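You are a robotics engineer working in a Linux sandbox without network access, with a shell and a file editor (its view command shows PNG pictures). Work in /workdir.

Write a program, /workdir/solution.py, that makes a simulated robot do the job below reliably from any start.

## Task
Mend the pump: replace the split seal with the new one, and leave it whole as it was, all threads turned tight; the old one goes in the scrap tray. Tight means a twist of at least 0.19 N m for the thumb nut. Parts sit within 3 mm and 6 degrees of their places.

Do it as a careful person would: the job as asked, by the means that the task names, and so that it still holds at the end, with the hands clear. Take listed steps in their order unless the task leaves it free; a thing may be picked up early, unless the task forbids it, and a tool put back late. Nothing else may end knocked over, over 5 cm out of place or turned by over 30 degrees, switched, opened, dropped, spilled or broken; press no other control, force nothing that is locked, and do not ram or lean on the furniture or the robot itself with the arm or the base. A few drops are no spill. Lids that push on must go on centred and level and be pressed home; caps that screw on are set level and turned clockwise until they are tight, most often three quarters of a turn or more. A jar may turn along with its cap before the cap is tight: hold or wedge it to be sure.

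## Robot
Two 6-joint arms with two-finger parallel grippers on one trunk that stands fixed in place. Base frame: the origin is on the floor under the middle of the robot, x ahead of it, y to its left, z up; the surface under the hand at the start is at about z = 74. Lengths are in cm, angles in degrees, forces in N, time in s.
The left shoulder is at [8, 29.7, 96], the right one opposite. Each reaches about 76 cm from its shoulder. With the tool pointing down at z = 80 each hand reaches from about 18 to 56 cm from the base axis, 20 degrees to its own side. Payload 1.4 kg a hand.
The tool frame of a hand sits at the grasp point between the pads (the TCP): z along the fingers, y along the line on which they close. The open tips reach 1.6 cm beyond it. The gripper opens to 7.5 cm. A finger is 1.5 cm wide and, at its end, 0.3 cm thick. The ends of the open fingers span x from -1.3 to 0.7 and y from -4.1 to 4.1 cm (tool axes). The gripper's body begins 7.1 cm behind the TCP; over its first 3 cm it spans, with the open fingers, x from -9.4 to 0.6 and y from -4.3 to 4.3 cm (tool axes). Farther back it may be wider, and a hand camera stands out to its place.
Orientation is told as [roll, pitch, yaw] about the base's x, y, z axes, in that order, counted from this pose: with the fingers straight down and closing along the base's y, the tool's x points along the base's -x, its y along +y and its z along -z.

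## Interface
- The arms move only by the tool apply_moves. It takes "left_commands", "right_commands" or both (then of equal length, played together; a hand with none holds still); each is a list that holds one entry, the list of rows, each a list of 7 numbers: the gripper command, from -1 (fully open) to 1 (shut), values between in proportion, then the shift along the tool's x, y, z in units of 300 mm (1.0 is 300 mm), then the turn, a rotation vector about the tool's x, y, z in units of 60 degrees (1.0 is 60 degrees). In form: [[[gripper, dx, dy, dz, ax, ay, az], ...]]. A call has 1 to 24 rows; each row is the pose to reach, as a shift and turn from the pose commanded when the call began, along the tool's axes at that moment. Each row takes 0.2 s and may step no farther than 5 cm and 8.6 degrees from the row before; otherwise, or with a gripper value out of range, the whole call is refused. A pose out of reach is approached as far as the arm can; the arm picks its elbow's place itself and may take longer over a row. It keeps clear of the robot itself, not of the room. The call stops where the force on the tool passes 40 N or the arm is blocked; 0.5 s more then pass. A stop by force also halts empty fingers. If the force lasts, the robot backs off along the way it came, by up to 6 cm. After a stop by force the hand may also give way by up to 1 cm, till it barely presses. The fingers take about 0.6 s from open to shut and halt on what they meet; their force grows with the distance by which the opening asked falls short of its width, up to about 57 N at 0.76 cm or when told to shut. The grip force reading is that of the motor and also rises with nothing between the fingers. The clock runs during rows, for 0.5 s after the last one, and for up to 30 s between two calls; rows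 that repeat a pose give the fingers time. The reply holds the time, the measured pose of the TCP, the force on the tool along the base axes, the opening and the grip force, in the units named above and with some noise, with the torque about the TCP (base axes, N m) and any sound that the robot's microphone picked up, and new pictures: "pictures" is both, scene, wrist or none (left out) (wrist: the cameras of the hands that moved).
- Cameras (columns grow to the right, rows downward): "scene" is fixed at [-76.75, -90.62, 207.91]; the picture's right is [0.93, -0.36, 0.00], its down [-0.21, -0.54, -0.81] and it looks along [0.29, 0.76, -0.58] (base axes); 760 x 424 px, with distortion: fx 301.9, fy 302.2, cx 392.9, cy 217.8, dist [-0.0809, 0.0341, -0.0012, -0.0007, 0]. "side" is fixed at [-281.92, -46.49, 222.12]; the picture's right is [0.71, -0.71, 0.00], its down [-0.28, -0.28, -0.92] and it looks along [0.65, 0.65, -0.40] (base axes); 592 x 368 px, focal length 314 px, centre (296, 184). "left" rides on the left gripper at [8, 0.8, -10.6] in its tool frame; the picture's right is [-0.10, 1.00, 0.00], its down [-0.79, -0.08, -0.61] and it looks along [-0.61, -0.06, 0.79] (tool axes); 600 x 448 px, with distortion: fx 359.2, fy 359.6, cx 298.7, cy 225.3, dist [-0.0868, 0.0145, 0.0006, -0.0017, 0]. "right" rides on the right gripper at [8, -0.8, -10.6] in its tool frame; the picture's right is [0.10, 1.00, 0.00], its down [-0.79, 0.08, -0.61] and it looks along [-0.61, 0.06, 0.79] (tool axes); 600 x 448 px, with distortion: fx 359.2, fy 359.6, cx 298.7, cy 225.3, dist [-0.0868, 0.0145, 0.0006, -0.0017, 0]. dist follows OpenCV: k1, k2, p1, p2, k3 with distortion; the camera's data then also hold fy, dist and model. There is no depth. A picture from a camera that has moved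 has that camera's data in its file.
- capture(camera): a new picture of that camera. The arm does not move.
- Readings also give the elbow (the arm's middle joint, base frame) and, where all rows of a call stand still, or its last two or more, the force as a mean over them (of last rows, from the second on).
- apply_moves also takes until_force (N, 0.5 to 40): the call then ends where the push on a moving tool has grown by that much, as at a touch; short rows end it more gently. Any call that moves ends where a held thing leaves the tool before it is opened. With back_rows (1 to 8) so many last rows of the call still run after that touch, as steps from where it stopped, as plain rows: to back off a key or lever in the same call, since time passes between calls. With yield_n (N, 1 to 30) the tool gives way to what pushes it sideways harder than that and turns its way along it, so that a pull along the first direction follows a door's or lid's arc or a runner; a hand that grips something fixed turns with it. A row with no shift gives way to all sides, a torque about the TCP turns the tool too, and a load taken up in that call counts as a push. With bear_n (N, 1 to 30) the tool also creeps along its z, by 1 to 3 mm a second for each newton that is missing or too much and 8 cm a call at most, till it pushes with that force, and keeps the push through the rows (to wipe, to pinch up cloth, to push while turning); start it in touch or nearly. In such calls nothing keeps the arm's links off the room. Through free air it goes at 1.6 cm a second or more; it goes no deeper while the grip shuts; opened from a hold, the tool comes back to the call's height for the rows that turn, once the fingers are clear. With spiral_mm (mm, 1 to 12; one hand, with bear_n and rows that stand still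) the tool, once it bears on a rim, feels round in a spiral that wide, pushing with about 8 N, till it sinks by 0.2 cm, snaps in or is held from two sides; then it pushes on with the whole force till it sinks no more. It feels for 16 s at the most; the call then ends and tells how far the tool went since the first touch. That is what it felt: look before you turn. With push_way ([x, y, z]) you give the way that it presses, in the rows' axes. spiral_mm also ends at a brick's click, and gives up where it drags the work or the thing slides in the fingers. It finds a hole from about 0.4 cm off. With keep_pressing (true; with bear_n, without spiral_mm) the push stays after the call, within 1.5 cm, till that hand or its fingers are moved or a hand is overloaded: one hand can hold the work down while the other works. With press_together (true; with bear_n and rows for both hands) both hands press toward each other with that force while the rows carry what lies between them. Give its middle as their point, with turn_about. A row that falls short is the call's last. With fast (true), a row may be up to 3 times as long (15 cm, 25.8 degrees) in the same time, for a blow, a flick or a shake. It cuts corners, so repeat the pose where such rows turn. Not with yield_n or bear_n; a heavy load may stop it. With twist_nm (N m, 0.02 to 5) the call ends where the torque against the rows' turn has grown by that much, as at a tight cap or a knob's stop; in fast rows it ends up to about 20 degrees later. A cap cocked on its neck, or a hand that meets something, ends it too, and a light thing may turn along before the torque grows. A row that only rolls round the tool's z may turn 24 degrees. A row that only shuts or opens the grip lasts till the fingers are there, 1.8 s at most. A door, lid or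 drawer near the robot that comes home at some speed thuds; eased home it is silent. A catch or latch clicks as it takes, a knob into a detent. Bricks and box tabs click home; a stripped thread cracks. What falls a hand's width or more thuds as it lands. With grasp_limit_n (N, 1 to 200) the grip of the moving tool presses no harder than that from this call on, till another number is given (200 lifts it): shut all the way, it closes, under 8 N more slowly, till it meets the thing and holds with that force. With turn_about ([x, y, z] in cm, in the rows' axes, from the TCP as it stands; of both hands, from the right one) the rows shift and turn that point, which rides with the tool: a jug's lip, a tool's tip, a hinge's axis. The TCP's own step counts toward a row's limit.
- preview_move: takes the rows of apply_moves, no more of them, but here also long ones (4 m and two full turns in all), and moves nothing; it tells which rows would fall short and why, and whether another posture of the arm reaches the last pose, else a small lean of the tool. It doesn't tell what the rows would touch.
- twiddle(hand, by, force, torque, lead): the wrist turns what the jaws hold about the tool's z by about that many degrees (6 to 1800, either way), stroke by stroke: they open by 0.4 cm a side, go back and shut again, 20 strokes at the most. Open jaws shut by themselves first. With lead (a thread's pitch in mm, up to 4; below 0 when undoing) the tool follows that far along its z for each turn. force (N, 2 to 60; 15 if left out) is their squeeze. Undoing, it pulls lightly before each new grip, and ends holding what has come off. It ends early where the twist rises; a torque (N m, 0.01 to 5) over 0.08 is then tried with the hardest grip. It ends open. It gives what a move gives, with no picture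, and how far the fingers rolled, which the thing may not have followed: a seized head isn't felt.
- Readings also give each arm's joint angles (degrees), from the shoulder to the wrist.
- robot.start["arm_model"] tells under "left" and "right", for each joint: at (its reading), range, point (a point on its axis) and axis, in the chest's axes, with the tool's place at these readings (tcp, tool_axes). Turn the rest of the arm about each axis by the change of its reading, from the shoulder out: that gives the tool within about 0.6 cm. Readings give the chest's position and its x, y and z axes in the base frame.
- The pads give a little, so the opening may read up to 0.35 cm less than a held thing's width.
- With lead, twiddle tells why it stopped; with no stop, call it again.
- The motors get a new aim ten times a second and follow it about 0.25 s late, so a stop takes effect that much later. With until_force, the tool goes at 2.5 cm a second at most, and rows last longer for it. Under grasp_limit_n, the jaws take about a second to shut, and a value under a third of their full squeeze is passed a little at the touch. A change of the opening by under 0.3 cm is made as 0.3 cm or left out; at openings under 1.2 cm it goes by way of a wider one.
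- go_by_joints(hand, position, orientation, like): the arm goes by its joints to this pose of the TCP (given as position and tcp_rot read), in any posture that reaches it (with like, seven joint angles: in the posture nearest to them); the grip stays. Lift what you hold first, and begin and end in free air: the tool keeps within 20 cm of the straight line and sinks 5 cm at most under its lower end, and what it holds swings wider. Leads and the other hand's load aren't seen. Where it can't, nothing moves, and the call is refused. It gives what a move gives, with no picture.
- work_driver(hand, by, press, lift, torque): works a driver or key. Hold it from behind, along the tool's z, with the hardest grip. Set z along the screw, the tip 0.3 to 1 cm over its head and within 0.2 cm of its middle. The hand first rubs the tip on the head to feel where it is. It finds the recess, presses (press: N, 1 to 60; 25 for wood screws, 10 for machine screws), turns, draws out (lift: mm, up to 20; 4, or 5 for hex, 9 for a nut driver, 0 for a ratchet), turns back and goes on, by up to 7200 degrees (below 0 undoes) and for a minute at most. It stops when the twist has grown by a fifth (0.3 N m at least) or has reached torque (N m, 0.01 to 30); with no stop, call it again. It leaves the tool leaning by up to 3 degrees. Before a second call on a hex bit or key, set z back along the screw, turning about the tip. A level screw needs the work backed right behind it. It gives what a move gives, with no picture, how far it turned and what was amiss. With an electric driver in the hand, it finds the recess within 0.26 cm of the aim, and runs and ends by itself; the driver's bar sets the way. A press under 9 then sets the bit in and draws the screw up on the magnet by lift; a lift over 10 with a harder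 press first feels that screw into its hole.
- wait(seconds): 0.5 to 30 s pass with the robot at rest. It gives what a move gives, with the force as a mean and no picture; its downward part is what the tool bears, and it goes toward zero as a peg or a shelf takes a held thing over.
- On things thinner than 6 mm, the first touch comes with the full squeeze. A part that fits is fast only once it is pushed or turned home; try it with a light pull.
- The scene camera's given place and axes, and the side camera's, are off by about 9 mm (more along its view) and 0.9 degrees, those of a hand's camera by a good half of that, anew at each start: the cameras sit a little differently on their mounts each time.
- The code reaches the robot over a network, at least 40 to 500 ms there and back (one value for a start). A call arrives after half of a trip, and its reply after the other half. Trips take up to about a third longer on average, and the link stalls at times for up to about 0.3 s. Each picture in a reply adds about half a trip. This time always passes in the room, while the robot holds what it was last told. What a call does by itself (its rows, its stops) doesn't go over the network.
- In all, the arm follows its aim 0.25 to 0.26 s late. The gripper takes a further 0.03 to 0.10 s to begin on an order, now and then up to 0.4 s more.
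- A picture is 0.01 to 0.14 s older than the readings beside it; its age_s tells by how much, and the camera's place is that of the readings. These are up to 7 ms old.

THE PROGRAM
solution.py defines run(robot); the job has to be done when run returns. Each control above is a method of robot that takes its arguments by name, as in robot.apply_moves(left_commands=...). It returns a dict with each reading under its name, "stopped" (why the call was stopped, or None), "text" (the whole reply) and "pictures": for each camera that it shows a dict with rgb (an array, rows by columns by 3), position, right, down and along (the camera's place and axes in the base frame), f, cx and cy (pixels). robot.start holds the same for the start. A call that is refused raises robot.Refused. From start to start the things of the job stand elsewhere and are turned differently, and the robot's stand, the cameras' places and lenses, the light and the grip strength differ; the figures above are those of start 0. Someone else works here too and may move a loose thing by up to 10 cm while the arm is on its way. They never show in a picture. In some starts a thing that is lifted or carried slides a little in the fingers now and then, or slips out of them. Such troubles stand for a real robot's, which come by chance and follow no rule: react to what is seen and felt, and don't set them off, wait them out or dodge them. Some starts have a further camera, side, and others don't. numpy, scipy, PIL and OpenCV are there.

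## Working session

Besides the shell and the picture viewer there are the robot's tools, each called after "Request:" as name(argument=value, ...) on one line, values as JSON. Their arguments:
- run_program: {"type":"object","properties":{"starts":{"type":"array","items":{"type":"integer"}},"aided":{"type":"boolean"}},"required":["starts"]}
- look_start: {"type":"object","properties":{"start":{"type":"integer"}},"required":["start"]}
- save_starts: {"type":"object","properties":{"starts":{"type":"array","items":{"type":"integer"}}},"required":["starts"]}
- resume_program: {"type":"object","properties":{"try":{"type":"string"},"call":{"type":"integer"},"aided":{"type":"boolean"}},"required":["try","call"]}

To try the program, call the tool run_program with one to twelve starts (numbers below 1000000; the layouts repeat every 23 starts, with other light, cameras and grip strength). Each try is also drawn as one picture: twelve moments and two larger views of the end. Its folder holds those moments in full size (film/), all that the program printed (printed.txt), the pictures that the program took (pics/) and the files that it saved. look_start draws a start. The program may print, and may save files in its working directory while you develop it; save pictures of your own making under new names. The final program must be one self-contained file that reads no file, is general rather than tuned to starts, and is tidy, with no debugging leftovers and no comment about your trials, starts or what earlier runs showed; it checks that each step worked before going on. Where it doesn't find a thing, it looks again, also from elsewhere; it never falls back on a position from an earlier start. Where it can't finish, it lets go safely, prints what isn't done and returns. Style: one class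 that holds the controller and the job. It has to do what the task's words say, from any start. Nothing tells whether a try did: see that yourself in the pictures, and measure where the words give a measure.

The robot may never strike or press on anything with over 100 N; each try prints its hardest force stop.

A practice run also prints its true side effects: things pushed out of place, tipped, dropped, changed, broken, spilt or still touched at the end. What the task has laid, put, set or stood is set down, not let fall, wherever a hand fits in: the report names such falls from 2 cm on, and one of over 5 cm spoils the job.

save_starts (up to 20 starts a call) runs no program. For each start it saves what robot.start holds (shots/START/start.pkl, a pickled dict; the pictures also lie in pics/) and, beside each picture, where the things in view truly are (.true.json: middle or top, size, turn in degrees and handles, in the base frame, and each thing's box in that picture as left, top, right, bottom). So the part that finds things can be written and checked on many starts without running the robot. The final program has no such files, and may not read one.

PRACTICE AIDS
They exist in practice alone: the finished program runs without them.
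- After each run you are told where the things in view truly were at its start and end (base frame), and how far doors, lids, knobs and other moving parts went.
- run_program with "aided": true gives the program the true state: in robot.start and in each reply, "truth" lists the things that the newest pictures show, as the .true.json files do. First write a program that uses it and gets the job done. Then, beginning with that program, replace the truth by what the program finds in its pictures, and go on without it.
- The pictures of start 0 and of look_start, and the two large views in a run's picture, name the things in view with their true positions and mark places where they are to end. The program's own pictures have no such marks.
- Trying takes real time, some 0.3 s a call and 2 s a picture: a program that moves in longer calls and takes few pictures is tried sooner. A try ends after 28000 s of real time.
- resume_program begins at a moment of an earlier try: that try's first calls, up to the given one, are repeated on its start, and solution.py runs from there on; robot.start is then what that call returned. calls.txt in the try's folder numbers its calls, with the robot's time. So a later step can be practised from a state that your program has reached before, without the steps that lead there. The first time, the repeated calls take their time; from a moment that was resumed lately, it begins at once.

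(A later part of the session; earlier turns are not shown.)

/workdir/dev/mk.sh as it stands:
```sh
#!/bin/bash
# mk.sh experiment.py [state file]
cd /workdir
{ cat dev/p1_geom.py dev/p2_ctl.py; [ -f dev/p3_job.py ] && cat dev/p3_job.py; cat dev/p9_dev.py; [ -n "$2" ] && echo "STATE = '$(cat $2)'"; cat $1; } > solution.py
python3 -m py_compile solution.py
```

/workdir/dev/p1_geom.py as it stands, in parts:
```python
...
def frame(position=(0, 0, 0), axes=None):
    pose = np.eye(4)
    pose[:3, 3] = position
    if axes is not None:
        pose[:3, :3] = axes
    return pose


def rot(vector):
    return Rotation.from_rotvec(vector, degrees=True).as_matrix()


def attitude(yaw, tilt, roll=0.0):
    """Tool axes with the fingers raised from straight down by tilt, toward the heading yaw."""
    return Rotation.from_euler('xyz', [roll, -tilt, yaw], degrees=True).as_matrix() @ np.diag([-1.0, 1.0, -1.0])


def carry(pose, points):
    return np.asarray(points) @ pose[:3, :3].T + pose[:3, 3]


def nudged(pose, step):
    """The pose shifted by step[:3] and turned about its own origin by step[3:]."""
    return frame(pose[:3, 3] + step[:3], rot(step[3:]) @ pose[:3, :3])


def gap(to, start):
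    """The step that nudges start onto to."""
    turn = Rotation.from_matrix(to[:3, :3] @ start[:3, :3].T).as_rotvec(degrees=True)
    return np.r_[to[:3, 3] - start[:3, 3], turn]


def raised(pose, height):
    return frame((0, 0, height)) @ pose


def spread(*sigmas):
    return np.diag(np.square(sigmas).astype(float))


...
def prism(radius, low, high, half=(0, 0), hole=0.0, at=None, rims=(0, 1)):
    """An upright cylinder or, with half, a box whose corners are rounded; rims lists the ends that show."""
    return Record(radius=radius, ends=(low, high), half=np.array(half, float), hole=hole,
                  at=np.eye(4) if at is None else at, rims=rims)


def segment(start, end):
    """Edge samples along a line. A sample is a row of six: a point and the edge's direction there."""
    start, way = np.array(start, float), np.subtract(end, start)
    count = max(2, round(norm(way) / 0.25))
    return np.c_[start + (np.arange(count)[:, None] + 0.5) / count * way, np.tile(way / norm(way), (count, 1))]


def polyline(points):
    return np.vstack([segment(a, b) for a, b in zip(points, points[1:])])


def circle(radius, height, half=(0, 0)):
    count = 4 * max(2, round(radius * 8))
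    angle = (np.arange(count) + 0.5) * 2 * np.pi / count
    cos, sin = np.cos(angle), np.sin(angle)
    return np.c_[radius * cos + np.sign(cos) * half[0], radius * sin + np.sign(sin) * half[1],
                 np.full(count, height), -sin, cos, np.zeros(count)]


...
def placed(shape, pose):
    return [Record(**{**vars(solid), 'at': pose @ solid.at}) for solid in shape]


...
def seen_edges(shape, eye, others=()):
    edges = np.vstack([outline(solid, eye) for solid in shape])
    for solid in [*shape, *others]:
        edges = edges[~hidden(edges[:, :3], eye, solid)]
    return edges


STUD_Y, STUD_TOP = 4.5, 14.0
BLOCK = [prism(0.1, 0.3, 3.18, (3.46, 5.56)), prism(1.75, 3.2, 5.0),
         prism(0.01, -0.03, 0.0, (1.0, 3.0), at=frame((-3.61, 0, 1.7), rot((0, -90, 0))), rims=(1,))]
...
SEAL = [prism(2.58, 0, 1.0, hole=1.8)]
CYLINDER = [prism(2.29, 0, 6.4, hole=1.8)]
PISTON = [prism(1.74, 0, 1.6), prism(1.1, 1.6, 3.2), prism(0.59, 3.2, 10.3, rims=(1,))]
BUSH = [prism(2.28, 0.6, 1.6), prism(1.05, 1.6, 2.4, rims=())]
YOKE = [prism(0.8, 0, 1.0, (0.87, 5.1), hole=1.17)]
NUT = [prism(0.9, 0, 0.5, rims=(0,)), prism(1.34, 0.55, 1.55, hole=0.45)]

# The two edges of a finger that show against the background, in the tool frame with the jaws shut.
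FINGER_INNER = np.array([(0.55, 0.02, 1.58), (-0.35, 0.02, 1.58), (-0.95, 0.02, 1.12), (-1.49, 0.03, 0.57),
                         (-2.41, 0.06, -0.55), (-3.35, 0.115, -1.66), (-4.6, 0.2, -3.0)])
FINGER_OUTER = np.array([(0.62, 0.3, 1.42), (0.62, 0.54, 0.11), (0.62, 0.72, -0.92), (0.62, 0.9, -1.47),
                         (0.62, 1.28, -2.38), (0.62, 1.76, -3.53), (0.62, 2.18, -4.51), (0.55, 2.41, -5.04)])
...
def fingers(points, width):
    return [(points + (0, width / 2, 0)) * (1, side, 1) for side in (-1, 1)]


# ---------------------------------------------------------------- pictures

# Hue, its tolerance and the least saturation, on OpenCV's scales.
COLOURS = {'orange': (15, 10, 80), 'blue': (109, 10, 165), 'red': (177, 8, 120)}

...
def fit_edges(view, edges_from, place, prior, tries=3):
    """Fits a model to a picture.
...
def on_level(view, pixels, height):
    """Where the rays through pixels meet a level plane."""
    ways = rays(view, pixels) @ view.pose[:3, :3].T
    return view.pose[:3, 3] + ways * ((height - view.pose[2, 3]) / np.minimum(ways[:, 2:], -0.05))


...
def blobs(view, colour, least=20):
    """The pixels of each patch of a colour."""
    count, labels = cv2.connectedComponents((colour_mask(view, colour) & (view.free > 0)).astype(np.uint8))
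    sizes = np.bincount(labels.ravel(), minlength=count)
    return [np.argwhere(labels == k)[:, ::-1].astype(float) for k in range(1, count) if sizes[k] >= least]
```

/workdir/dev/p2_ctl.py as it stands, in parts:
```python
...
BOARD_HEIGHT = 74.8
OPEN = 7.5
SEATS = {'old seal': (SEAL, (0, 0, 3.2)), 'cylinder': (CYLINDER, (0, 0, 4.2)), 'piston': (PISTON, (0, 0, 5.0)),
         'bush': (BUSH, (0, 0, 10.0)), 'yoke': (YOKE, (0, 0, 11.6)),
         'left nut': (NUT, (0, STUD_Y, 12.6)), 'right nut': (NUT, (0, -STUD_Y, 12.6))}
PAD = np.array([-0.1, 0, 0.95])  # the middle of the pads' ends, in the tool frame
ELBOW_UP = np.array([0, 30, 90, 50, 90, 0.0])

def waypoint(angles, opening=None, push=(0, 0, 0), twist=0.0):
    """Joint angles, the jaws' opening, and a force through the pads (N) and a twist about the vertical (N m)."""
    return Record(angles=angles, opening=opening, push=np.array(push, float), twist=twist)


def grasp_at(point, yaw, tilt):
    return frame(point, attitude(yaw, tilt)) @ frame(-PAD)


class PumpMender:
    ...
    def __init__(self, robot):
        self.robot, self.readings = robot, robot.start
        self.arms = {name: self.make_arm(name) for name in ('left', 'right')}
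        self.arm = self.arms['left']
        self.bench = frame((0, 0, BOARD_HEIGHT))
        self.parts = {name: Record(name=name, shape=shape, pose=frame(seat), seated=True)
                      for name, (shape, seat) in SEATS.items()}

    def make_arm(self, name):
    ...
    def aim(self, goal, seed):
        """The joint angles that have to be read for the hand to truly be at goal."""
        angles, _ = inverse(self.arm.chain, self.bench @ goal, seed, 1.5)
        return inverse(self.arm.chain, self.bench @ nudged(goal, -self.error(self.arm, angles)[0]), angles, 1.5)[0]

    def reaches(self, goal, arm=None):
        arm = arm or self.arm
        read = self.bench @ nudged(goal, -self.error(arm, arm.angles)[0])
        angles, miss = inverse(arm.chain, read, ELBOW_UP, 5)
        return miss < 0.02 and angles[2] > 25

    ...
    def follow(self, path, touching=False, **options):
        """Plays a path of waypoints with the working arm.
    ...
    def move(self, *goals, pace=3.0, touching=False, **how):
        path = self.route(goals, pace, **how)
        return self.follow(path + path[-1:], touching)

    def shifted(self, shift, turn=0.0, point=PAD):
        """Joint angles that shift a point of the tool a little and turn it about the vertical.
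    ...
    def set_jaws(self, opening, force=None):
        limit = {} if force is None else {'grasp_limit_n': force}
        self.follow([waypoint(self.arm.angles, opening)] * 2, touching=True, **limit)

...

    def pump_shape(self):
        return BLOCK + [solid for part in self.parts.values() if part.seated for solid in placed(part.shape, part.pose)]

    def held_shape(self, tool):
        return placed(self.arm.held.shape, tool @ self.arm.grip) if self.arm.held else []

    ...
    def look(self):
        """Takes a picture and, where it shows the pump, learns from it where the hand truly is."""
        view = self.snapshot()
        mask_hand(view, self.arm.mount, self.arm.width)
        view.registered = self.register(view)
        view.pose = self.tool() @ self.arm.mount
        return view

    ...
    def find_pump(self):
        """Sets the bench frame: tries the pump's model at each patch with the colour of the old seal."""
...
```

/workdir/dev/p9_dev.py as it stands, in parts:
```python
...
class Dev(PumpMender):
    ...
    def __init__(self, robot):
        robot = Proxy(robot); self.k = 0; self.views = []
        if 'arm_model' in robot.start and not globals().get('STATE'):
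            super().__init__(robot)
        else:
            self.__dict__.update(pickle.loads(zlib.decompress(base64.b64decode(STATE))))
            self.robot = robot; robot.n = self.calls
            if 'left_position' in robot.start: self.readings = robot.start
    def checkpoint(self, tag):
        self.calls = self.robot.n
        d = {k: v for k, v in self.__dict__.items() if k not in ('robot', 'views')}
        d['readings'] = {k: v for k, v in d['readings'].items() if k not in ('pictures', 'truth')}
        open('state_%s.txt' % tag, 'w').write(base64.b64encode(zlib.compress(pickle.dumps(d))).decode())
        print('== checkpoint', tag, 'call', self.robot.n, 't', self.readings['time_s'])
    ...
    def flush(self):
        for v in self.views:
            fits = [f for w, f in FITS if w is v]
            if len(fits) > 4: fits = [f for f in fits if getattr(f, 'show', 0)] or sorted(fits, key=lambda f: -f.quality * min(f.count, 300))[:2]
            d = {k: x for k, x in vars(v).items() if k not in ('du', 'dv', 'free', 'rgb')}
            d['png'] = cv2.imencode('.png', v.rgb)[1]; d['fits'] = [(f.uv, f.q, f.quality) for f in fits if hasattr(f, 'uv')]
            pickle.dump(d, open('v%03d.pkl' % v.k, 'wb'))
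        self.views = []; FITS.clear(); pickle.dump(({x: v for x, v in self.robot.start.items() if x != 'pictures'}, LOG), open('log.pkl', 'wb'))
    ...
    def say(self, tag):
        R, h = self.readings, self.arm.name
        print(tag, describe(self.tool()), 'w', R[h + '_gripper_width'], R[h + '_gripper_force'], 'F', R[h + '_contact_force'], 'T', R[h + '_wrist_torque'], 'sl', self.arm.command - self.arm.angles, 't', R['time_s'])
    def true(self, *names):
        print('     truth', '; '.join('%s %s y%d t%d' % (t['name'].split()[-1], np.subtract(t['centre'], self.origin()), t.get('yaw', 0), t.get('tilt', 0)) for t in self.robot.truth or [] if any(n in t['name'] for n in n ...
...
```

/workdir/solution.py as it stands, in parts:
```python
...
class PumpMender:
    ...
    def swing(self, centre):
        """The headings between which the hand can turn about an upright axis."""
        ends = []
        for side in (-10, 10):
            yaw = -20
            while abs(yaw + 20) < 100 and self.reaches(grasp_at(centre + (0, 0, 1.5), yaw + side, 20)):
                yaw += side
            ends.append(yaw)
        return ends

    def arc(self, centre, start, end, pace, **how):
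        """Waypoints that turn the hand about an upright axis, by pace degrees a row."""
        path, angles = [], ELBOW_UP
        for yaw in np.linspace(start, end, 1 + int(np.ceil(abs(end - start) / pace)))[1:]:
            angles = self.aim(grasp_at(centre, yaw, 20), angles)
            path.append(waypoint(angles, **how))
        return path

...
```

```bash
cd /workdir; cp dev/p2_ctl.py dev/p2_v2.py; python3 - <<'E'
s=open('dev/p1_geom.py').read()
s=s.replace('''CYLINDER = [prism(2.29, 0, 6.4, hole=1.8)]
PISTON = [prism(1.74, 0, 1.6), prism(1.1, 1.6, 3.2), prism(0.59, 3.2, 10.3, rims=(1,))]
BUSH = [prism(2.28, 0.6, 1.6), prism(1.05, 1.6, 2.4, rims=())]
''','')
s=s.replace('''
# The two edges of a finger''','''TRAY = [prism(0.8, 0, 2.8, (4.2, 4.7))]


def barrel(piston):
    """The cylinder with its guide bush and the piston's rod, with the piston that far above its foot."""
    return [prism(2.29, 0, 6.4), prism(2.28, 6.4, 7.4), prism(1.05, 7.4, 8.2, rims=()),
            prism(0.59, 8.2, piston + 10.3, rims=(1,))]


def clearance(points, solid):
    """How near the points come to the prism when they are lowered straight from above."""
    reach = np.abs(solid.at[:3, :3]) @ np.r_[solid.half + solid.radius, np.ptp(solid.ends) / 2]
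    middle = carry(solid.at, (0, 0, np.mean(solid.ends)))
    if solid.at[2, 2] > 0.9:
        aside = norm(np.maximum(np.abs(carry(inv(solid.at), points)[:, :2]) - solid.half, 0), axis=1) - solid.radius
    else:
        aside = norm(np.maximum(np.abs(points - middle)[:, :2] - reach[:2], 0), axis=1)
    return np.maximum(aside, points[:, 2] - middle[2] - reach[2]).min()


# The two edges of a finger''')
s=s.replace('''

# ---------------------------------------------------------------- pictures
''','''

def hand_points(width):
    """Points on the underside of the fingers, the gripper's body, the wrist and the camera."""
    rim = polyline(np.vstack([FINGER_OUTER[::-1], FINGER_INNER, [(-8.8, 0, -5.3)]]))[::2, :3] * (1, 0, 1)
    thickness = np.interp(rim[:, 2], (-5.3, -2, 0, 1.6), (2.5, 1.1, 0.55, 0.3))
    finger = np.vstack([rim + np.outer(thickness * share, (0, 1, 0)) for share in (0, 0.5, 1)])
    body = [(x, y, -6.3) for x in np.linspace(-9.4, 0.6, 9) for y in np.linspace(-4.3, 4.3, 8)]
    camera = [(x, y, -10.6 + 0.77 * (x - 8)) for x in np.linspace(6, 10, 5) for y in np.linspace(-3, 3, 6)]
    strut = segment((0.6, 0, -10), (6, 0, -11))[::4, :3]
    return np.vstack([*fingers(finger, width), body, camera, strut, circle(5, -14)[::6, :3] - (4.4, 0, 0)])


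# ---------------------------------------------------------------- pictures
''')
open('dev/p1_geom.py','w').write(s)

s=open('dev/p2_ctl.py').read()
a=s.index("SEATS = {"); b=s.index("PAD = np.array")
s=s[:a]+s[b:]
s=s.replace('''def waypoint(''','''

class Setback(Exception):
    """A step went wrong in a way that another attempt may mend."""


def make_part(name, shape, seat, width, pad, colour=None, place='pump'):
    """A part that is width wide where the pads take it, pad above its foot."""
    return Record(name=name, shape=shape, seat=frame(seat), pose=frame(seat), width=width, pad=pad, colour=colour,
                  place=place)


def waypoint(''',1).replace("\n\n\n\n\nclass Setback","\n\n\nclass Setback")
s=s.replace('''        self.parts = {name: Record(name=name, shape=shape, pose=frame(seat), seated=True)
                      for name, (shape, seat) in SEATS.items()}
''','''        self.nuts = [make_part(f'{name} nut', NUT, (0, side * STUD_Y, 12.6), 2.6, 1.1)
                     for name, side in (('left', 1), ('right', -1))]
        self.yoke = make_part('yoke', YOKE, (0, 0, 11.6), 3.3, 1.0)
        self.barrel = make_part('cylinder', barrel(0.8), (0, 0, 4.2), 1.2, 9.7)
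        self.old_seal = make_part('old seal', SEAL, (0, 0, 3.2), 5.1, 0.95, 'orange')
        self.new_seal = make_part('new seal', SEAL, (0, 0, 3.2), 5.1, 0.95, 'blue', None)
        self.tray = make_part('scrap tray', TRAY, (0, 0, 0), 0, 0, 'red', None)
        self.parts = [*self.nuts, self.yoke, self.barrel, self.old_seal, self.new_seal, self.tray]
''')
s=s.replace('''    def pump_shape(self):
        return BLOCK + [solid for part in self.parts.values() if part.seated for solid in placed(part.shape, part.pose)]
''','''    def shapes(self, *places, but=None):
        return [solid for part in self.parts if part.place in places and part is not but
                for solid in placed(part.shape, part.pose)]

    def pump_shape(self):
        return BLOCK + self.shapes('pump')
''')
open('dev/p2_ctl.py','w').write(s)
E
cat > dev/p3_job.py <<'E'

    def fit_part(self, view, part, pose, prior):
        """Fits a part near pose; the fit gets the pose found."""
        others = BLOCK + self.shapes('pump', 'board', but=part)
        others = placed(others + (self.held_shape(self.tool()) if part is not self.arm.held else []), inv(pose))
        fit = fit_edges(view, lambda eye: seen_edges(part.shape, eye, others),
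                        lambda step: inv(view.pose) @ nudged(pose, step), prior)
        fit.pose = nudged(pose, fit.step)
        return fit

    def look_at_held(self, slide=0.12, turn=2.0):
        """Looks how the held part sits in the fingers and returns its pose."""
        view, arm = self.look(), self.arm
        tool = self.tool()
        fit = self.fit_part(view, arm.held, tool @ arm.grip, spread(slide, slide, slide, turn, turn, turn))
        if fit.quality > 0.3:
            arm.grip = inv(tool) @ fit.pose
        return tool @ arm.grip

    def locate(self, part, view, doubt):
        """Looks for a part on the board, about doubt from where it was."""
        fit = self.fit_part(view, part, part.pose, spread(doubt, doubt, min(doubt, 0.4), 0.7, 0.7, 10 * doubt))
        if fit.quality > 0.4 and fit.count > 25:
            part.pose = fit.pose
            return True
        return False

    def spot_colour(self, part, view):
        """Looks for a part by its colour."""
        top, fits = part.shape[0].ends[1], []
        for patch in sorted(blobs(view, part.colour), key=len)[-4:]:
            points = on_level(view, patch, top / 2)
            centre = (points.min(0) + points.max(0)) / 2 * (1, 1, 0)
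            if abs(centre[0]) < 22 and abs(centre[1]) < 38:
                fits.append(self.fit_part(view, part, frame(centre), spread(0.8, 0.8, 0.5, 1, 1, 5)))
        best = max((fit for fit in fits if fit.count > 60), key=lambda fit: fit.quality, default=None)
        if best and best.quality > 0.45:
            part.pose, part.place = best.pose, 'board'
            return True
        return False

    # ------------------------------------------------------------ taking and putting

    def pad(self):
        return carry(self.tool(), PAD)

    def heading(self):
        ahead = -self.tool()[:3, 0]
        return np.degrees(np.arctan2(ahead[1], ahead[0]))

    def park(self, name):
        """Lifts a hand and draws it back to its own side."""
        self.arm, side = self.arms[name], 1 if name == 'left' else -1
        here = self.tool()
        self.move(raised(here, max(0, CRUISE - self.pad()[2])),
                  inv(self.bench) @ frame((27, 37 * side, 99), attitude(0, 10)), pace=4.5)

    def travel(self, goal, **how):
        """Goes to a pose near the board, over whatever stands in the way."""
        here, arm = self.tool(), self.arm
        points = hand_points(max(arm.width, how.get('opening', 0)))
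        if arm.held:
            points = np.vstack([points, carry(arm.grip, np.vstack(
                [carry(solid.at, circle(solid.radius, solid.ends[0], solid.half)[::3, :3]) for solid in arm.held.shape]))])
        step = gap(goal, here)
        shares = np.linspace(0, 1, 3 + int(norm(step[:2]) + norm(step[3:]) / 4))[1:-1]
        obstacles = BLOCK + self.shapes('pump', 'board')
        top = max(here[2, 3], goal[2, 3])
        for height in [None, *np.arange(top, top + 20, 1.5)]:
            start, end = (here, goal) if height is None else (raised(pose, height - pose[2, 3]) for pose in (here, goal))
            swept = np.vstack([carry(nudged(start, share * gap(end, start)), points) for share in shares])
            if min(clearance(swept, solid) for solid in obstacles) > 1.5:
                break
        return self.move(*([] if height is None else [start, end]), goal, pace=4, **how)

    def approach_for(self, part, point, opening, yaws):
        """The heading from which the hand best gets at a point on the board, or None."""
        obstacles, scored = BLOCK + self.shapes('pump', 'board', but=part), []
        for order, yaw in enumerate(yaws):
            goal = grasp_at(point, yaw, self.tilt(part))
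            if self.reaches(goal) and self.reaches(raised(goal, 4)):
                points = carry(goal, hand_points(opening))
                room = min(*(clearance(points, solid) for solid in obstacles),
                           (BOARD_DEPTH - points[:, 0] + 0.7 * points[:, 2]).min())
                scored.append((min(room, 2.0) - 0.01 * order, yaw))
        room, yaw = max(scored, default=(0, None))
        return yaw if room > 0.1 else None

    def tilt(self, part):
        if self.arm.name == 'right':
            return 30
        return SEAL_TILT if part.shape is SEAL else 20

    def grip(self, part, force):
        """Shuts the jaws on a part and checks its width."""
        arm = self.arm
        self.follow([waypoint(arm.angles, max(0, part.width - 1.5))] * 5, touching=True, grasp_limit_n=force)
        if abs(arm.width - part.width) > 0.35:
            self.set_jaws(min(OPEN, part.width + 1.5))
            raise Setback(f'the {part.name} was not gripped')
        arm.held, arm.grip, part.place = part, inv(self.tool()) @ part.pose, 'hand'

    def release(self, place, opening):
        arm, part = self.arm, self.arm.held
        part.pose, part.place, arm.held = self.tool() @ arm.grip, place, None
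        self.follow([waypoint(arm.angles)] * 2 + [waypoint(arm.angles, opening)] * 3, touching=True)

    def pick(self, part, yaws, force=30):
        """Takes a part from the board."""
        opening = min(OPEN, part.width + 2.2)
        yaw = self.approach_for(part, carry(part.pose, (0, 0, part.pad)), opening, yaws)
        if yaw is None:
            raise Setback(f'the {part.name} cannot be reached')
        for height, doubt in ((4.5, 0.6), (1.8, 0.25), (0, 0.15)):
            if part is self.yoke:
                yaw += (gap(part.pose, np.eye(4))[5] - yaw) % 180 - 90
            goal = grasp_at(part.pose[:3, 3] + (0, 0, part.pad + height), yaw, self.tilt(part))
            if height > 4:
                self.travel(goal, opening=opening)
            else:
                self.move(goal, pace=1.2, touching=not height)
            if not self.locate(part, self.look(), doubt):
                raise Setback(f'the {part.name} is not where it was')
        self.grip(part, force)

    def put(self, spot, yaw, level=0.0, place='board'):
        """Sets the held part down."""
        arm, part = self.arm, self.arm.held
        foot = np.array([*spot, level])
        self.travel(self.upright(foot + (0, 0, 3), yaw))
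        self.move(self.upright(foot + (0, 0, 0.7), yaw), pace=1.2)
        for depth in (0.5, 1.0, 1.5):
            goal = self.upright(foot - (0, 0, depth), yaw)
            self.move(goal, pace=0.5, touching=True)
            if self.tool()[2, 3] > goal[2, 3] + 0.3:
                break
        self.release(place, min(OPEN, part.width + 1.6))
        self.move(raised(self.tool(), 4), pace=2)

    def upright(self, foot, yaw):
        """The tool pose that holds the part upright with its foot at a point, with the hand heading yaw."""
        grip = self.arm.grip
        axes = attitude(yaw, 20)
        axis = axes @ grip[:3, 2]
        lean = np.cross(axis, (0, 0, 1))
        axes = rot(np.degrees(lean * np.arctan2(norm(lean), axis[2]) / (norm(lean) + 1e-9))) @ axes
        if self.arm.held is self.yoke:
            axes = frame(axes=rot((0, 0, (yaw - gap(frame(axes=axes) @ grip, np.eye(4))[5]) % 180 - 90)))[:3, :3] @ axes
        return frame(foot - axes @ grip[:3, 3], axes)

    def reach_onto(self, point, yaw, tilt, opening, heights):
        """Lowers the open hand to a point of the pump, looking on the way."""
        for height in heights:
            goal = grasp_at(np.add(point, (0, 0, height)), yaw, tilt)
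            if height == heights[0]:
                self.travel(goal, opening=opening)
            else:
                self.move(goal, pace=1.2, touching=not height)
            self.look()

    # ------------------------------------------------------------ fitting

    def line_up(self, foot, yaw, tolerance=0.07):
        """Brings the foot of the held part to a point over its seat."""
        arm = self.arm
        self.move(self.upright(foot, yaw), pace=1.0)
        for _ in range(7):
            self.look_at_held()
            miss = gap(self.upright(foot, yaw) @ arm.grip, self.tool() @ arm.grip)
            turn = miss[5] if arm.held is self.yoke else 0.0
            self.note('line', miss)
            if norm(miss[:2]) + 0.08 * abs(turn) < tolerance and abs(miss[2]) < 0.3:
                return
            if norm(miss[3:5]) > 2.5 or norm(miss[:3]) > 0.8:
                self.move(self.upright(foot, yaw), pace=1.0)
            else:
                self.follow([waypoint(self.shifted(miss[:3], turn, arm.grip[:3, 3]))] * 2)

    def engage(self, mouth, yaw, depth):
        """Starts the held part on what it fits on: its foot is to get depth below the height mouth."""
        arm, seat = self.arm, self.arm.held.seat[:3, 3]
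        for attempt in range(5):
            self.line_up(np.r_[seat[:2], mouth + 0.35], yaw)
            drop = (self.tool() @ arm.grip)[2, 3] - mouth + depth + 0.3
            steps = [waypoint(self.shifted((0, 0, -drop * share), point=arm.grip[:3, 3])) for share in (0.33, 0.67, 1, 1)]
            self.follow(steps, touching=True)
            pose = self.look_at_held()
            self.note('down', gap(pose, frame((*seat[:2], mouth))))
            if pose[2, 3] > mouth - depth:
                self.follow([waypoint(steps[-1].angles, push=(0, 0, -4))] * 3, touching=True)
                pose = self.look_at_held()
                self.note('push', gap(pose, frame((*seat[:2], mouth))))
            if pose[2, 3] < mouth - depth:
                return
        raise Setback(f'the {arm.held.name} does not go on')

    def note(self, tag, values):
        pass

    # ------------------------------------------------------------ nuts

    def swing(self, centre):
        """The headings between which the hand can turn about an upright axis."""
        ends = []
        for side in (-10, 10):
            yaw = -20
            while abs(yaw + 20) < 100 and self.reaches(grasp_at(centre + (0, 0, 1.5), yaw + side, 20)):
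                yaw += side
            ends.append(yaw)
        return ends

    def arc(self, centre, start, end, pace, **how):
        """Waypoints that turn the hand about an upright axis, by pace degrees a row."""
        path, angles = [], ELBOW_UP
        for yaw in np.linspace(start, end, 1 + int(np.ceil(abs(end - start) / pace)))[1:]:
            angles = self.aim(grasp_at(centre, yaw, 20), angles)
            path.append(waypoint(angles, **how))
        return path

    def stroke(self, centre, start, end, force, push, **options):
        """Opens the jaws, goes round the nut at centre to the heading start, grips it and turns it to end."""
        path = [waypoint(self.arm.angles), waypoint(self.arm.angles, 3.8), *self.arc(centre, self.heading(), start, 23)]
        path += [path[-1], waypoint(path[-1].angles, 1.8), *self.arc(centre, start, end, 20, push=(0, 0, push))]
        return self.follow(path, touching=True, fast=True, grasp_limit_n=force, **options)

    def unscrew(self, nut):
        arm, centre = self.arm, carry(nut.seat, (0, 0, nut.pad))
        low, high = self.swing(centre)
        self.travel(grasp_at(centre + (0, 0, 3), high, 20), opening=3.8)
        for yaw in (high, (low + high) / 2, low):
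            self.move(grasp_at(centre + (0, 0, 3), yaw, 20))
            self.look()
        self.move(grasp_at(centre, low + 5, 20), pace=1)
        self.look()
        for count in range(1, 30):
            rise = min(THREAD, PITCH * (count - 1) * (high - low) / 360)
            self.stroke(centre + (0, 0, rise), low, high, 25, 3 if rise < THREAD else 4)
            lift = self.pad()[2] - centre[2] - rise
            self.note('stroke', np.r_[count * (high - low), lift, arm.width])
            if lift > 0.45 or count % 3 == 0 or rise == THREAD:
                nut.place = None
                guess = raised(nut.seat, rise + max(0, lift))
                fit = self.fit_part(self.look(), nut, guess, spread(0.1, 0.1, 0.35, 1.5, 1.5, 1))
                self.note('nut', np.r_[fit.pose[:3, 3], fit.quality])
                nut.pose, nut.place = fit.pose, 'pump'
                if fit.pose[2, 3] > nut.seat[2, 3] + THREAD + 0.35:
                    break
        else:
            raise Setback(f'the {nut.name} does not come off')
        arm.held, arm.grip, nut.place = nut, inv(self.tool()) @ frame(nut.pose[:3, 3]), 'hand'
        self.move(raised(self.tool(), 2.5), pace=1.2, touching=True)

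    # ------------------------------------------------------------ the other parts

    def take_yoke(self):
        self.reach_onto(carry(self.yoke.seat, (0, 0, self.yoke.pad)), -90, 20, 5.2, (5, 2, 0))
        self.grip(self.yoke, 30)
        start = self.tool()
        self.move(raised(start, 2.8), pace=0.5, touching=True)
        self.move(raised(start, 5.5), pace=1.2, touching=True)

    def take_barrel(self):
        part = self.barrel
        self.reach_onto(carry(part.seat, (0, 0, part.pad)), 0, 20, 3.4, (4, 1.8, 0))
        self.grip(part, 40)
        start = self.tool()
        part.shape, self.arm.grip = barrel(HANGING), inv(start) @ raised(part.seat, 0.8 - HANGING)
        self.move(raised(start, HANGING + 1.8), pace=0.7, touching=True)

    def take_old_seal(self):
        part = self.old_seal
        self.reach_onto(SEAL_GRIP, -90, SEAL_TILT, 6.4, (12, 5, 1.5, 0))
        self.grip(part, 45)
        start = self.tool()
        for height in (1, 2, 3, 4):
            self.move(raised(start, height), pace=0.35, touching=True)
            self.note('seal', self.look_at_held()[:3, 3])
E
python3 - <<'E'
s=open('/workdir/dev/p2_ctl.py').read()
s=s.replace("OPEN = 7.5\n","""BOARD_DEPTH = 16.0  # from the pump to the board's far edge, where the leaflet rises
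OPEN = 7.5
CRUISE = 19.0
PITCH, THREAD = 0.125, 0.75  # a nut's rise in one turn, and until it is free
HANGING = 2.6  # how far the piston is drawn up when the cylinder hangs from it
SEAL_TILT, SEAL_GRIP = 22.5, (0, -0.65, 4.3)  # with these the hand passes both studs
""")
open('/workdir/dev/p2_ctl.py','w').write(s)
s=open('/workdir/dev/p9_dev.py').read()
s+='''    def note(self, tag, values):
        print('   ', tag, np.asarray(values), 'F', self.readings[self.arm.name + '_contact_force'], 'w', self.arm.width, 'v%d' % self.k)
    def fit_part(self, view, part, pose, prior):
        f = super().fit_part(view, part, pose, prior); f.show = 1
        if self.PARTS: print('  v%d %s q %.2f n %d at %s step %s' % (view.k, part.name, f.quality, f.count, f.pose[:3, 3], f.step))
        return f
    PARTS = True
'''
s=s.replace("            self.robot = robot; robot.n = self.calls\n","            self.robot = robot; robot.n = self.calls\n            self.old_seal.shape = self.new_seal.shape = SEAL\n")
open('/workdir/dev/p9_dev.py','w').write(s)
E
cat > dev/e13.py <<'E'
def run(robot):
    d = Dev(robot); d.VERBOSE = False
    try:
        d.park('right'); d.arm = d.arms['left']
        d.find_pump(); print(d.bench[:3, 3], gap(d.bench, np.eye(4))[5])
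        d.move(grasp_at((-7, 0, 18), 0, 20), opening=3.8); d.look()
        for nut, spot in zip(d.nuts, ((-9, 27), (-9, 21))):
            d.unscrew(nut); d.true('nut'); d.put(spot, 0); d.locate(nut, d.look(), .3); d.true('nut')
        d.checkpoint('nuts')
        d.take_yoke(); print(d.look_at_held()[:3, 3]); d.true('yoke', 'block', 'bush'); d.put((1, 17), -90); d.locate(d.yoke, d.look(), .3); d.true('yoke')
        d.checkpoint('yoke')
        d.take_barrel(); print(gap(d.look_at_held(.4, 2), np.eye(4))); d.true('cyl', 'piston', 'bush', 'block')
        d.move(d.upright((0, 0, 6.6), 0), d.upright((-8, 0, 6.6), 0), d.upright((-8, 13, 2), 0)); d.look_at_held()
        d.move(d.upright((-8, 13, .6), 0), pace=1); d.look_at_held(); d.true('cyl', 'piston')
        d.move(d.upright((-8, 13, -HANGING - .4), 0), pace=.6, touching=True); d.say('down')
        d.arm.grip = d.arm.grip @ frame((0, 0, HANGING)); d.barrel.shape = barrel(0); d.barrel.pad = 8.9
        d.release('board', 3.4); d.move(raised(d.tool(), 4)); d.locate(d.barrel, d.look(), .3); d.true('cyl', 'piston')
        d.checkpoint('barrel')
        d.take_old_seal(); d.true('split', 'block')
        d.move(grasp_at((0, -.65, 16.5), -90, SEAL_TILT)); v = d.look()
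        print(d.spot_colour(d.new_seal, v), d.spot_colour(d.tray, v)); d.true('seal', 'tray')
        d.put((-10, -11), -30); d.locate(d.old_seal, d.look(), .3); d.true('seal')
        d.checkpoint('seal')
    finally:
        d.flush()
E
dev/mk.sh dev/e13.py
```

```text
(no output)
```

Request:
run_program(starts=[0,3], aided=true)

```text
start 0: the program ran to its end; ended at 277 s after 127 calls; force stops 0; side effects: none; picture: runs/015_start0/film.png
truly, at the start (base frame, cm): new seal middle [52.9, 2.8, 75.3], turned 132.0 degrees; pump cylinder middle [49.0, 16.0, 82.2], turned -90.0 degrees; pump piston middle [49.0, 16.0, 85.0], turned -90.0 degrees; stroke spacer middle [49.0, 16.0, 82.2], turned -90.0 degrees; guide bush middle [49.0, 16.0, 86.0], turned -90.0 degrees; pump yoke middle [49.0, 16.0, 86.9], turned -90.0 degrees; thumb nut middle [49.0, 20.5, 88.2], turned -90.0 degrees; split seal middle [49.0, 16.0, 78.5], turned -90.0 degrees; scrap tray top [58.0, -10.5, 75.2], turned -90.0 degrees; orange cloth middle [44.4, -32.3, 76.5], its own corners [[53.0, -29.8, 74.5], [51.2, -36.8, 74.5], [47.8, -36.5, 75.0], [38.3, -24.0, 74.5]], 26% lying open; cloth tray middle [46.0, -32.5, 75.2], turned -90.0 degrees; scrap tray middle [58.0, -10.5, 76.2], turned -90.0 degrees; valve block middle [49.0, 16.0, 81.8], turned -90.0 degrees; service board middle [49.0, 16.0, 74.4], turned -90.0 degrees
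truly, at the end (base frame, cm): new seal middle [52.9, 2.8, 75.3], turned 132.0 degrees; pump cylinder middle [40.7, 29.0, 78.0], turned -90.0 degrees; guide bush middle [40.8, 29.1, 81.8], turned -90.0 degrees; pump yoke middle [49.8, 32.9, 75.3], turned -90.0 degrees; split seal middle [46.8, 17.3, 79.6], turned -91.0 degrees; scrap tray top [58.0, -10.5, 75.2], turned -90.0 degrees; valve block middle [46.5, 17.4, 81.8], turned -89.0 degrees; service board middle [49.0, 16.0, 74.4], turned -90.0 degrees; scrap tray middle [58.0, -10.5, 76.2], turned -90.0 degrees; orange cloth middle [44.4, -32.3, 76.5], its own corners [[53.0, -29.8, 74.5], [51.2, -36.8, 74.5], [47.8, -36.5, 75.0], [38.3, -24.0, 74.5]], 26% lying open; cloth tray middle [46.0, -32.5, 75.2], turned -90.0 degrees; pink mailer front wall middle [45.0, 23.7, 50.1], turned to 0.0 degrees (shut 90.0, open 0.0); pump leaflet middle [76.4, 16.3, 87.3], turned -90.0 degrees
truly, parts that move: pink mailer front wall turns from 90 (shut) to 0 (open) degrees: 0 at the start, 0 to 0 on the way, 0 at the end
yoke call 84 t 222.2
  v29 cylinder q 0.67 n 254 at [-1.    0.25  5.27] step [ 0.12 -0.05 -0.11 -0.81 -0.92  0.02]
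[-1.    0.25  5.27 -0.3   1.44  0.03]
     truth cylinder [-1.   0.3  8.5] y-90 t1; piston [-0.8  0.2 13.1] y-90 t2; bush [-0.9  0.3 12.3] y-90 t2; block [0. 0. 7.] y-90 t0
  v30 cylinder q 0.55 n 258 at [-9.13 13.34  1.06] step [ 0.1   0.   -0.03 -0.03 -0.66 -0.  ]
  v31 cylinder q 0.64 n 258 at [-8.61 13.14  0.  ] step [ 0.16  0.01 -0.03  0.05 -1.15  0.  ]
     truth cylinder [-8.8 13.2  3.3] y-90 t2; piston [-8.7 13.2  7.9] y-90 t3
down [-8.24 12.82  9.91] yaw -0.1 tilt 17.2 roll 1.1 w 1.12 34.6 F [-1.7, 1.0, 6.7] T [-0.06, 0.1, -0.05] sl [-0.1   1.28  1.21 -1.8  -0.02 -0.01] t 240.9
  v32 cylinder q 0.59 n 232 at [-8.1  12.99 -0.02] step [-0.16  0.02 -0.15 -0.57 -0.28 -0.01]
     truth cylinder [-8.3 13.   3.2] y-90 t0; piston [-8.2 13.   5.5] y-90 t0
== checkpoint barrel call 101 t 243.8
  v37 old seal q 0.51 n 112 at [-0.07  0.01  3.66] step [ 0.12  0.16  0.01 -0.63  0.98  0.01]
    seal [-0.07  0.01  3.66] F [-3.1, -0.4, -5.8] w 5.04 v37
  v38 old seal q 0.61 n 124 at [-0.09  0.25  3.95] step [ 0.01  0.08  0.04  0.75 -0.08 -0.02]
    seal [-0.09  0.25  3.95] F [-1.4, -0.3, -8.3] w 5.04 v38
  v39 old seal q 0.56 n 139 at [-0.08  0.24  4.38] step [ 0.02 -0.   -0.01  0.08 -0.63 -0.01]
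    seal [-0.08  0.24  4.38] F [0.7, 0.2, -8.6] w 5.04 v39
  v40 old seal q 0.45 n 139 at [-0.15  0.09  4.83] step [-0.12 -0.12 -0.09 -0.29  2.06  0.01]
    seal [-0.15  0.09  4.83] F [2.2, -1.0, -9.9] w 4.82 v40
     truth seal [0.  0.  5.1] y-91 t1; block [0. 0. 7.] y-90 t0
   [call 119 stopped: stopped in row 5 (left hand): the held thing left the tool; the commanded pose is now the measured one]
   [call 119] stopped in row 5 (left hand): the held thing left the tool; the commanded pose is now the measured one
  v41 new seal q 0.83 n 79 at [  4.09 -13.61  -0.39] step [ 0.13 -0.49 -0.39 -0.76  0.29 -0.03]
  v41 scrap tray q 0.20 n 124 at [  5.16 -26.9    0.08] step [ 0.34  0.29  0.08 -0.34  0.21  0.84]
  v41 scrap tray q 0.75 n 232 at [  9.29 -27.33  -0.46] step [-1.18 -0.41 -0.46  1.09 -0.56  0.21]
True True
     truth seal [  6.4 -14.6   0.5] y132 t0; seal [ 0.3 -0.1  4.8] y-91 t27; tray [ -0.5 -49.9   0.4] y-90 t0; tray [ 11.5 -27.9   1.4] y-90 t0
  v42 old seal q 0.01 n 187 at [ -9.9  -10.97  -0.48] step [-0.01  0.02 -0.02 -0.   -0.    0.  ]
     truth seal [  6.4 -14.6   0.5] y132 t0; seal [ 0.3 -0.1  4.8] y-91 t27
== checkpoint seal call 127 t 276.5

start 3: the program crashed; ended at 159 s after 67 calls; force stops 1, the hardest at 41 N; side effects: pmp block was pushed out of place; picture: runs/015_start3/film.png
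truly, at the start (base frame, cm): new seal middle [52.9, -3.1, 75.3], turned -5.0 degrees; pump cylinder middle [44.0, 1.0, 82.2], turned -90.0 degrees; pump piston middle [44.0, 1.0, 85.0], turned -90.0 degrees; stroke spacer middle [44.0, 1.0, 82.2], turned -90.0 degrees; guide bush middle [44.0, 1.0, 86.0], turned -90.0 degrees; pump yoke middle [44.0, 1.0, 86.9], turned -90.0 degrees; thumb nut middle [44.0, 5.5, 88.2], turned -90.0 degrees; thumb nut middle [44.0, -3.5, 88.2], turned -90.0 degrees; split seal middle [44.0, 1.0, 78.5], turned -90.0 degrees; scrap tray top [53.0, -25.5, 75.2], turned -90.0 degrees; valve block middle [44.0, 1.0, 81.8], turned -90.0 degrees; service board middle [44.0, 1.0, 74.4], turned -90.0 degrees; scrap tray middle [53.0, -25.5, 76.2], turned -90.0 degrees
truly, at the end (base frame, cm): new seal middle [54.0, -5.0, 75.3], turned 0.0 degrees; pump cylinder middle [48.9, -0.2, 82.2], turned -158.0 degrees; pump piston middle [49.0, -0.2, 85.0], turned -156.0 degrees; stroke spacer middle [49.0, -0.2, 82.2], turned -156.0 degrees; guide bush middle [49.0, -0.2, 86.0], turned -158.0 degrees; pump yoke middle [48.9, -0.2, 86.9], turned -157.0 degrees; thumb nut middle [44.8, -1.9, 88.2], turned -157.0 degrees; split seal middle [48.9, -0.2, 78.5], turned -157.0 degrees; scrap tray top [53.0, -25.5, 75.2], turned -90.0 degrees; valve block middle [48.9, -0.2, 81.8], turned -157.0 degrees; service board middle [44.0, 1.0, 74.4], turned -90.0 degrees; pump leaflet middle [71.1, -2.3, 87.3], turned -91.0 degrees; orange cloth middle [39.4, -47.3, 76.5], its own corners [[48.0, -44.8, 74.5], [46.2, -51.8, 74.5], [42.8, -51.5, 75.0], [33.3, -39.0, 74.5]], 26% lying open; cloth tray middle [41.0, -47.5, 75.2], turned -90.0 degrees; scrap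 tray middle [53.0, -25.5, 76.2], turned -90.0 degrees; pink mailer right front ear middle [40.1, -2.8, 50.1], turned to -0.0 degrees (shut 90.0, open 0.0)
truly, parts that move: pink mailer left front ear turns from 90 (shut) to 0 (open) degrees: -0 at the start, -0 to -0 on the way, -0 at the end; pink mailer front wall turns from 90 (shut) to 0 (open) degrees: 0 at the start, 0 to 0 on the way, 0 at the end; pink mailer right front ear turns from 90 (shut) to 0 (open) degrees: -0 at the start, -0 to -0 on the way, -0 at the end
rom after the stop); the commanded pose is now the measured one]
   [call 41] stops so far: 1, the hardest at 41 N | stopped in row 8 (left hand): the force on the tool passed its limit at 41 N (the readings are from after the stop); the commanded pose is now the measured one
   [call 43] stops so far: 1, the hardest at 41 N
   [call 45] stops so far: 1, the hardest at 41 N
   [call 47] stops so far: 1, the hardest at 41 N
   [call 49] stops so far: 1, the hardest at 41 N
    stroke [130.     1.25   1.8 ] F [-7.9, 8.9, -0.4] w 1.8 v16
  v17 right nut q 0.46 n 82 at [ 0.   -4.52 12.59] step [ 0.   -0.02 -1.26  0.52 -1.38 -0.  ]
    nut [ 0.   -4.52 12.59  0.46] F [-7.9, 8.9, -0.4] w 1.8 v17
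   [call 51] stops so far: 1, the hardest at 41 N
    stroke [260.     1.3    1.83] F [2.8, -1.2, 1.3] w 1.83 v17
  v18 right nut q 0.12 n 60 at [ 0.02 -4.47 14.14] step [ 0.02  0.03  0.19  0.01 -0.18  0.  ]
    nut [ 0.02 -4.47 14.14  0.12] F [2.8, -1.2, 1.3] w 1.83 v18
   [call 53] stops so far: 1, the hardest at 41 N
     truth nut [-13.9  27.4   0.8] y22 t0; nut [-4.1 -1.7 13.4] y-157 t0
   [call 54] stops so far: 1, the hardest at 41 N
   [call 55] stops so far: 1, the hardest at 41 N
   [call 56] stops so far: 1, the hardest at 41 N
   [call 57] stops so far: 1, the hardest at 41 N
   [call 58] stops so far: 1, the hardest at 41 N
  v19 right nut q 0.00 n 95 at [-9.28 21.16 -0.02] step [-0.   -0.01 -0.    0.   -0.   -0.  ]
     truth nut [-13.8  27.4   0.8] y22 t0; nut [-4.1 -1.7 13.4] y-157 t0
== checkpoint nuts call 59 t 147.3
   [call 60] stops so far: 1, the hardest at 41 N
   [call 62] stops so far: 1, the hardest at 41 N
   [call 64] stops so far: 1, the hardest at 41 N
   [call 66] stops so far: 1, the hardest at 41 N
   [call 67] stops so far: 1, the hardest at 41 N
Traceback (most recent call last):
  File "solution.py", line 1029, in run
    d.take_yoke(); print(d.look_at_held()[:3, 3]); d.true('yoke', 'block', 'bush'); d.put((1, 17), -90); d.locate(d.yoke, d.look(), .3); d.true('yoke')
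    ~~~~~~~~~~~^^
  File "solution.py", line 918, in take_yoke
    self.grip(self.yoke, 30)
    ~~~~~~~~~^^^^^^^^^^^^^^^
  File "solution.py", line 761, in grip
    raise Setback(f'the {part.name} was not gripped')
<run_path>.Setback: the yoke was not gripped
```

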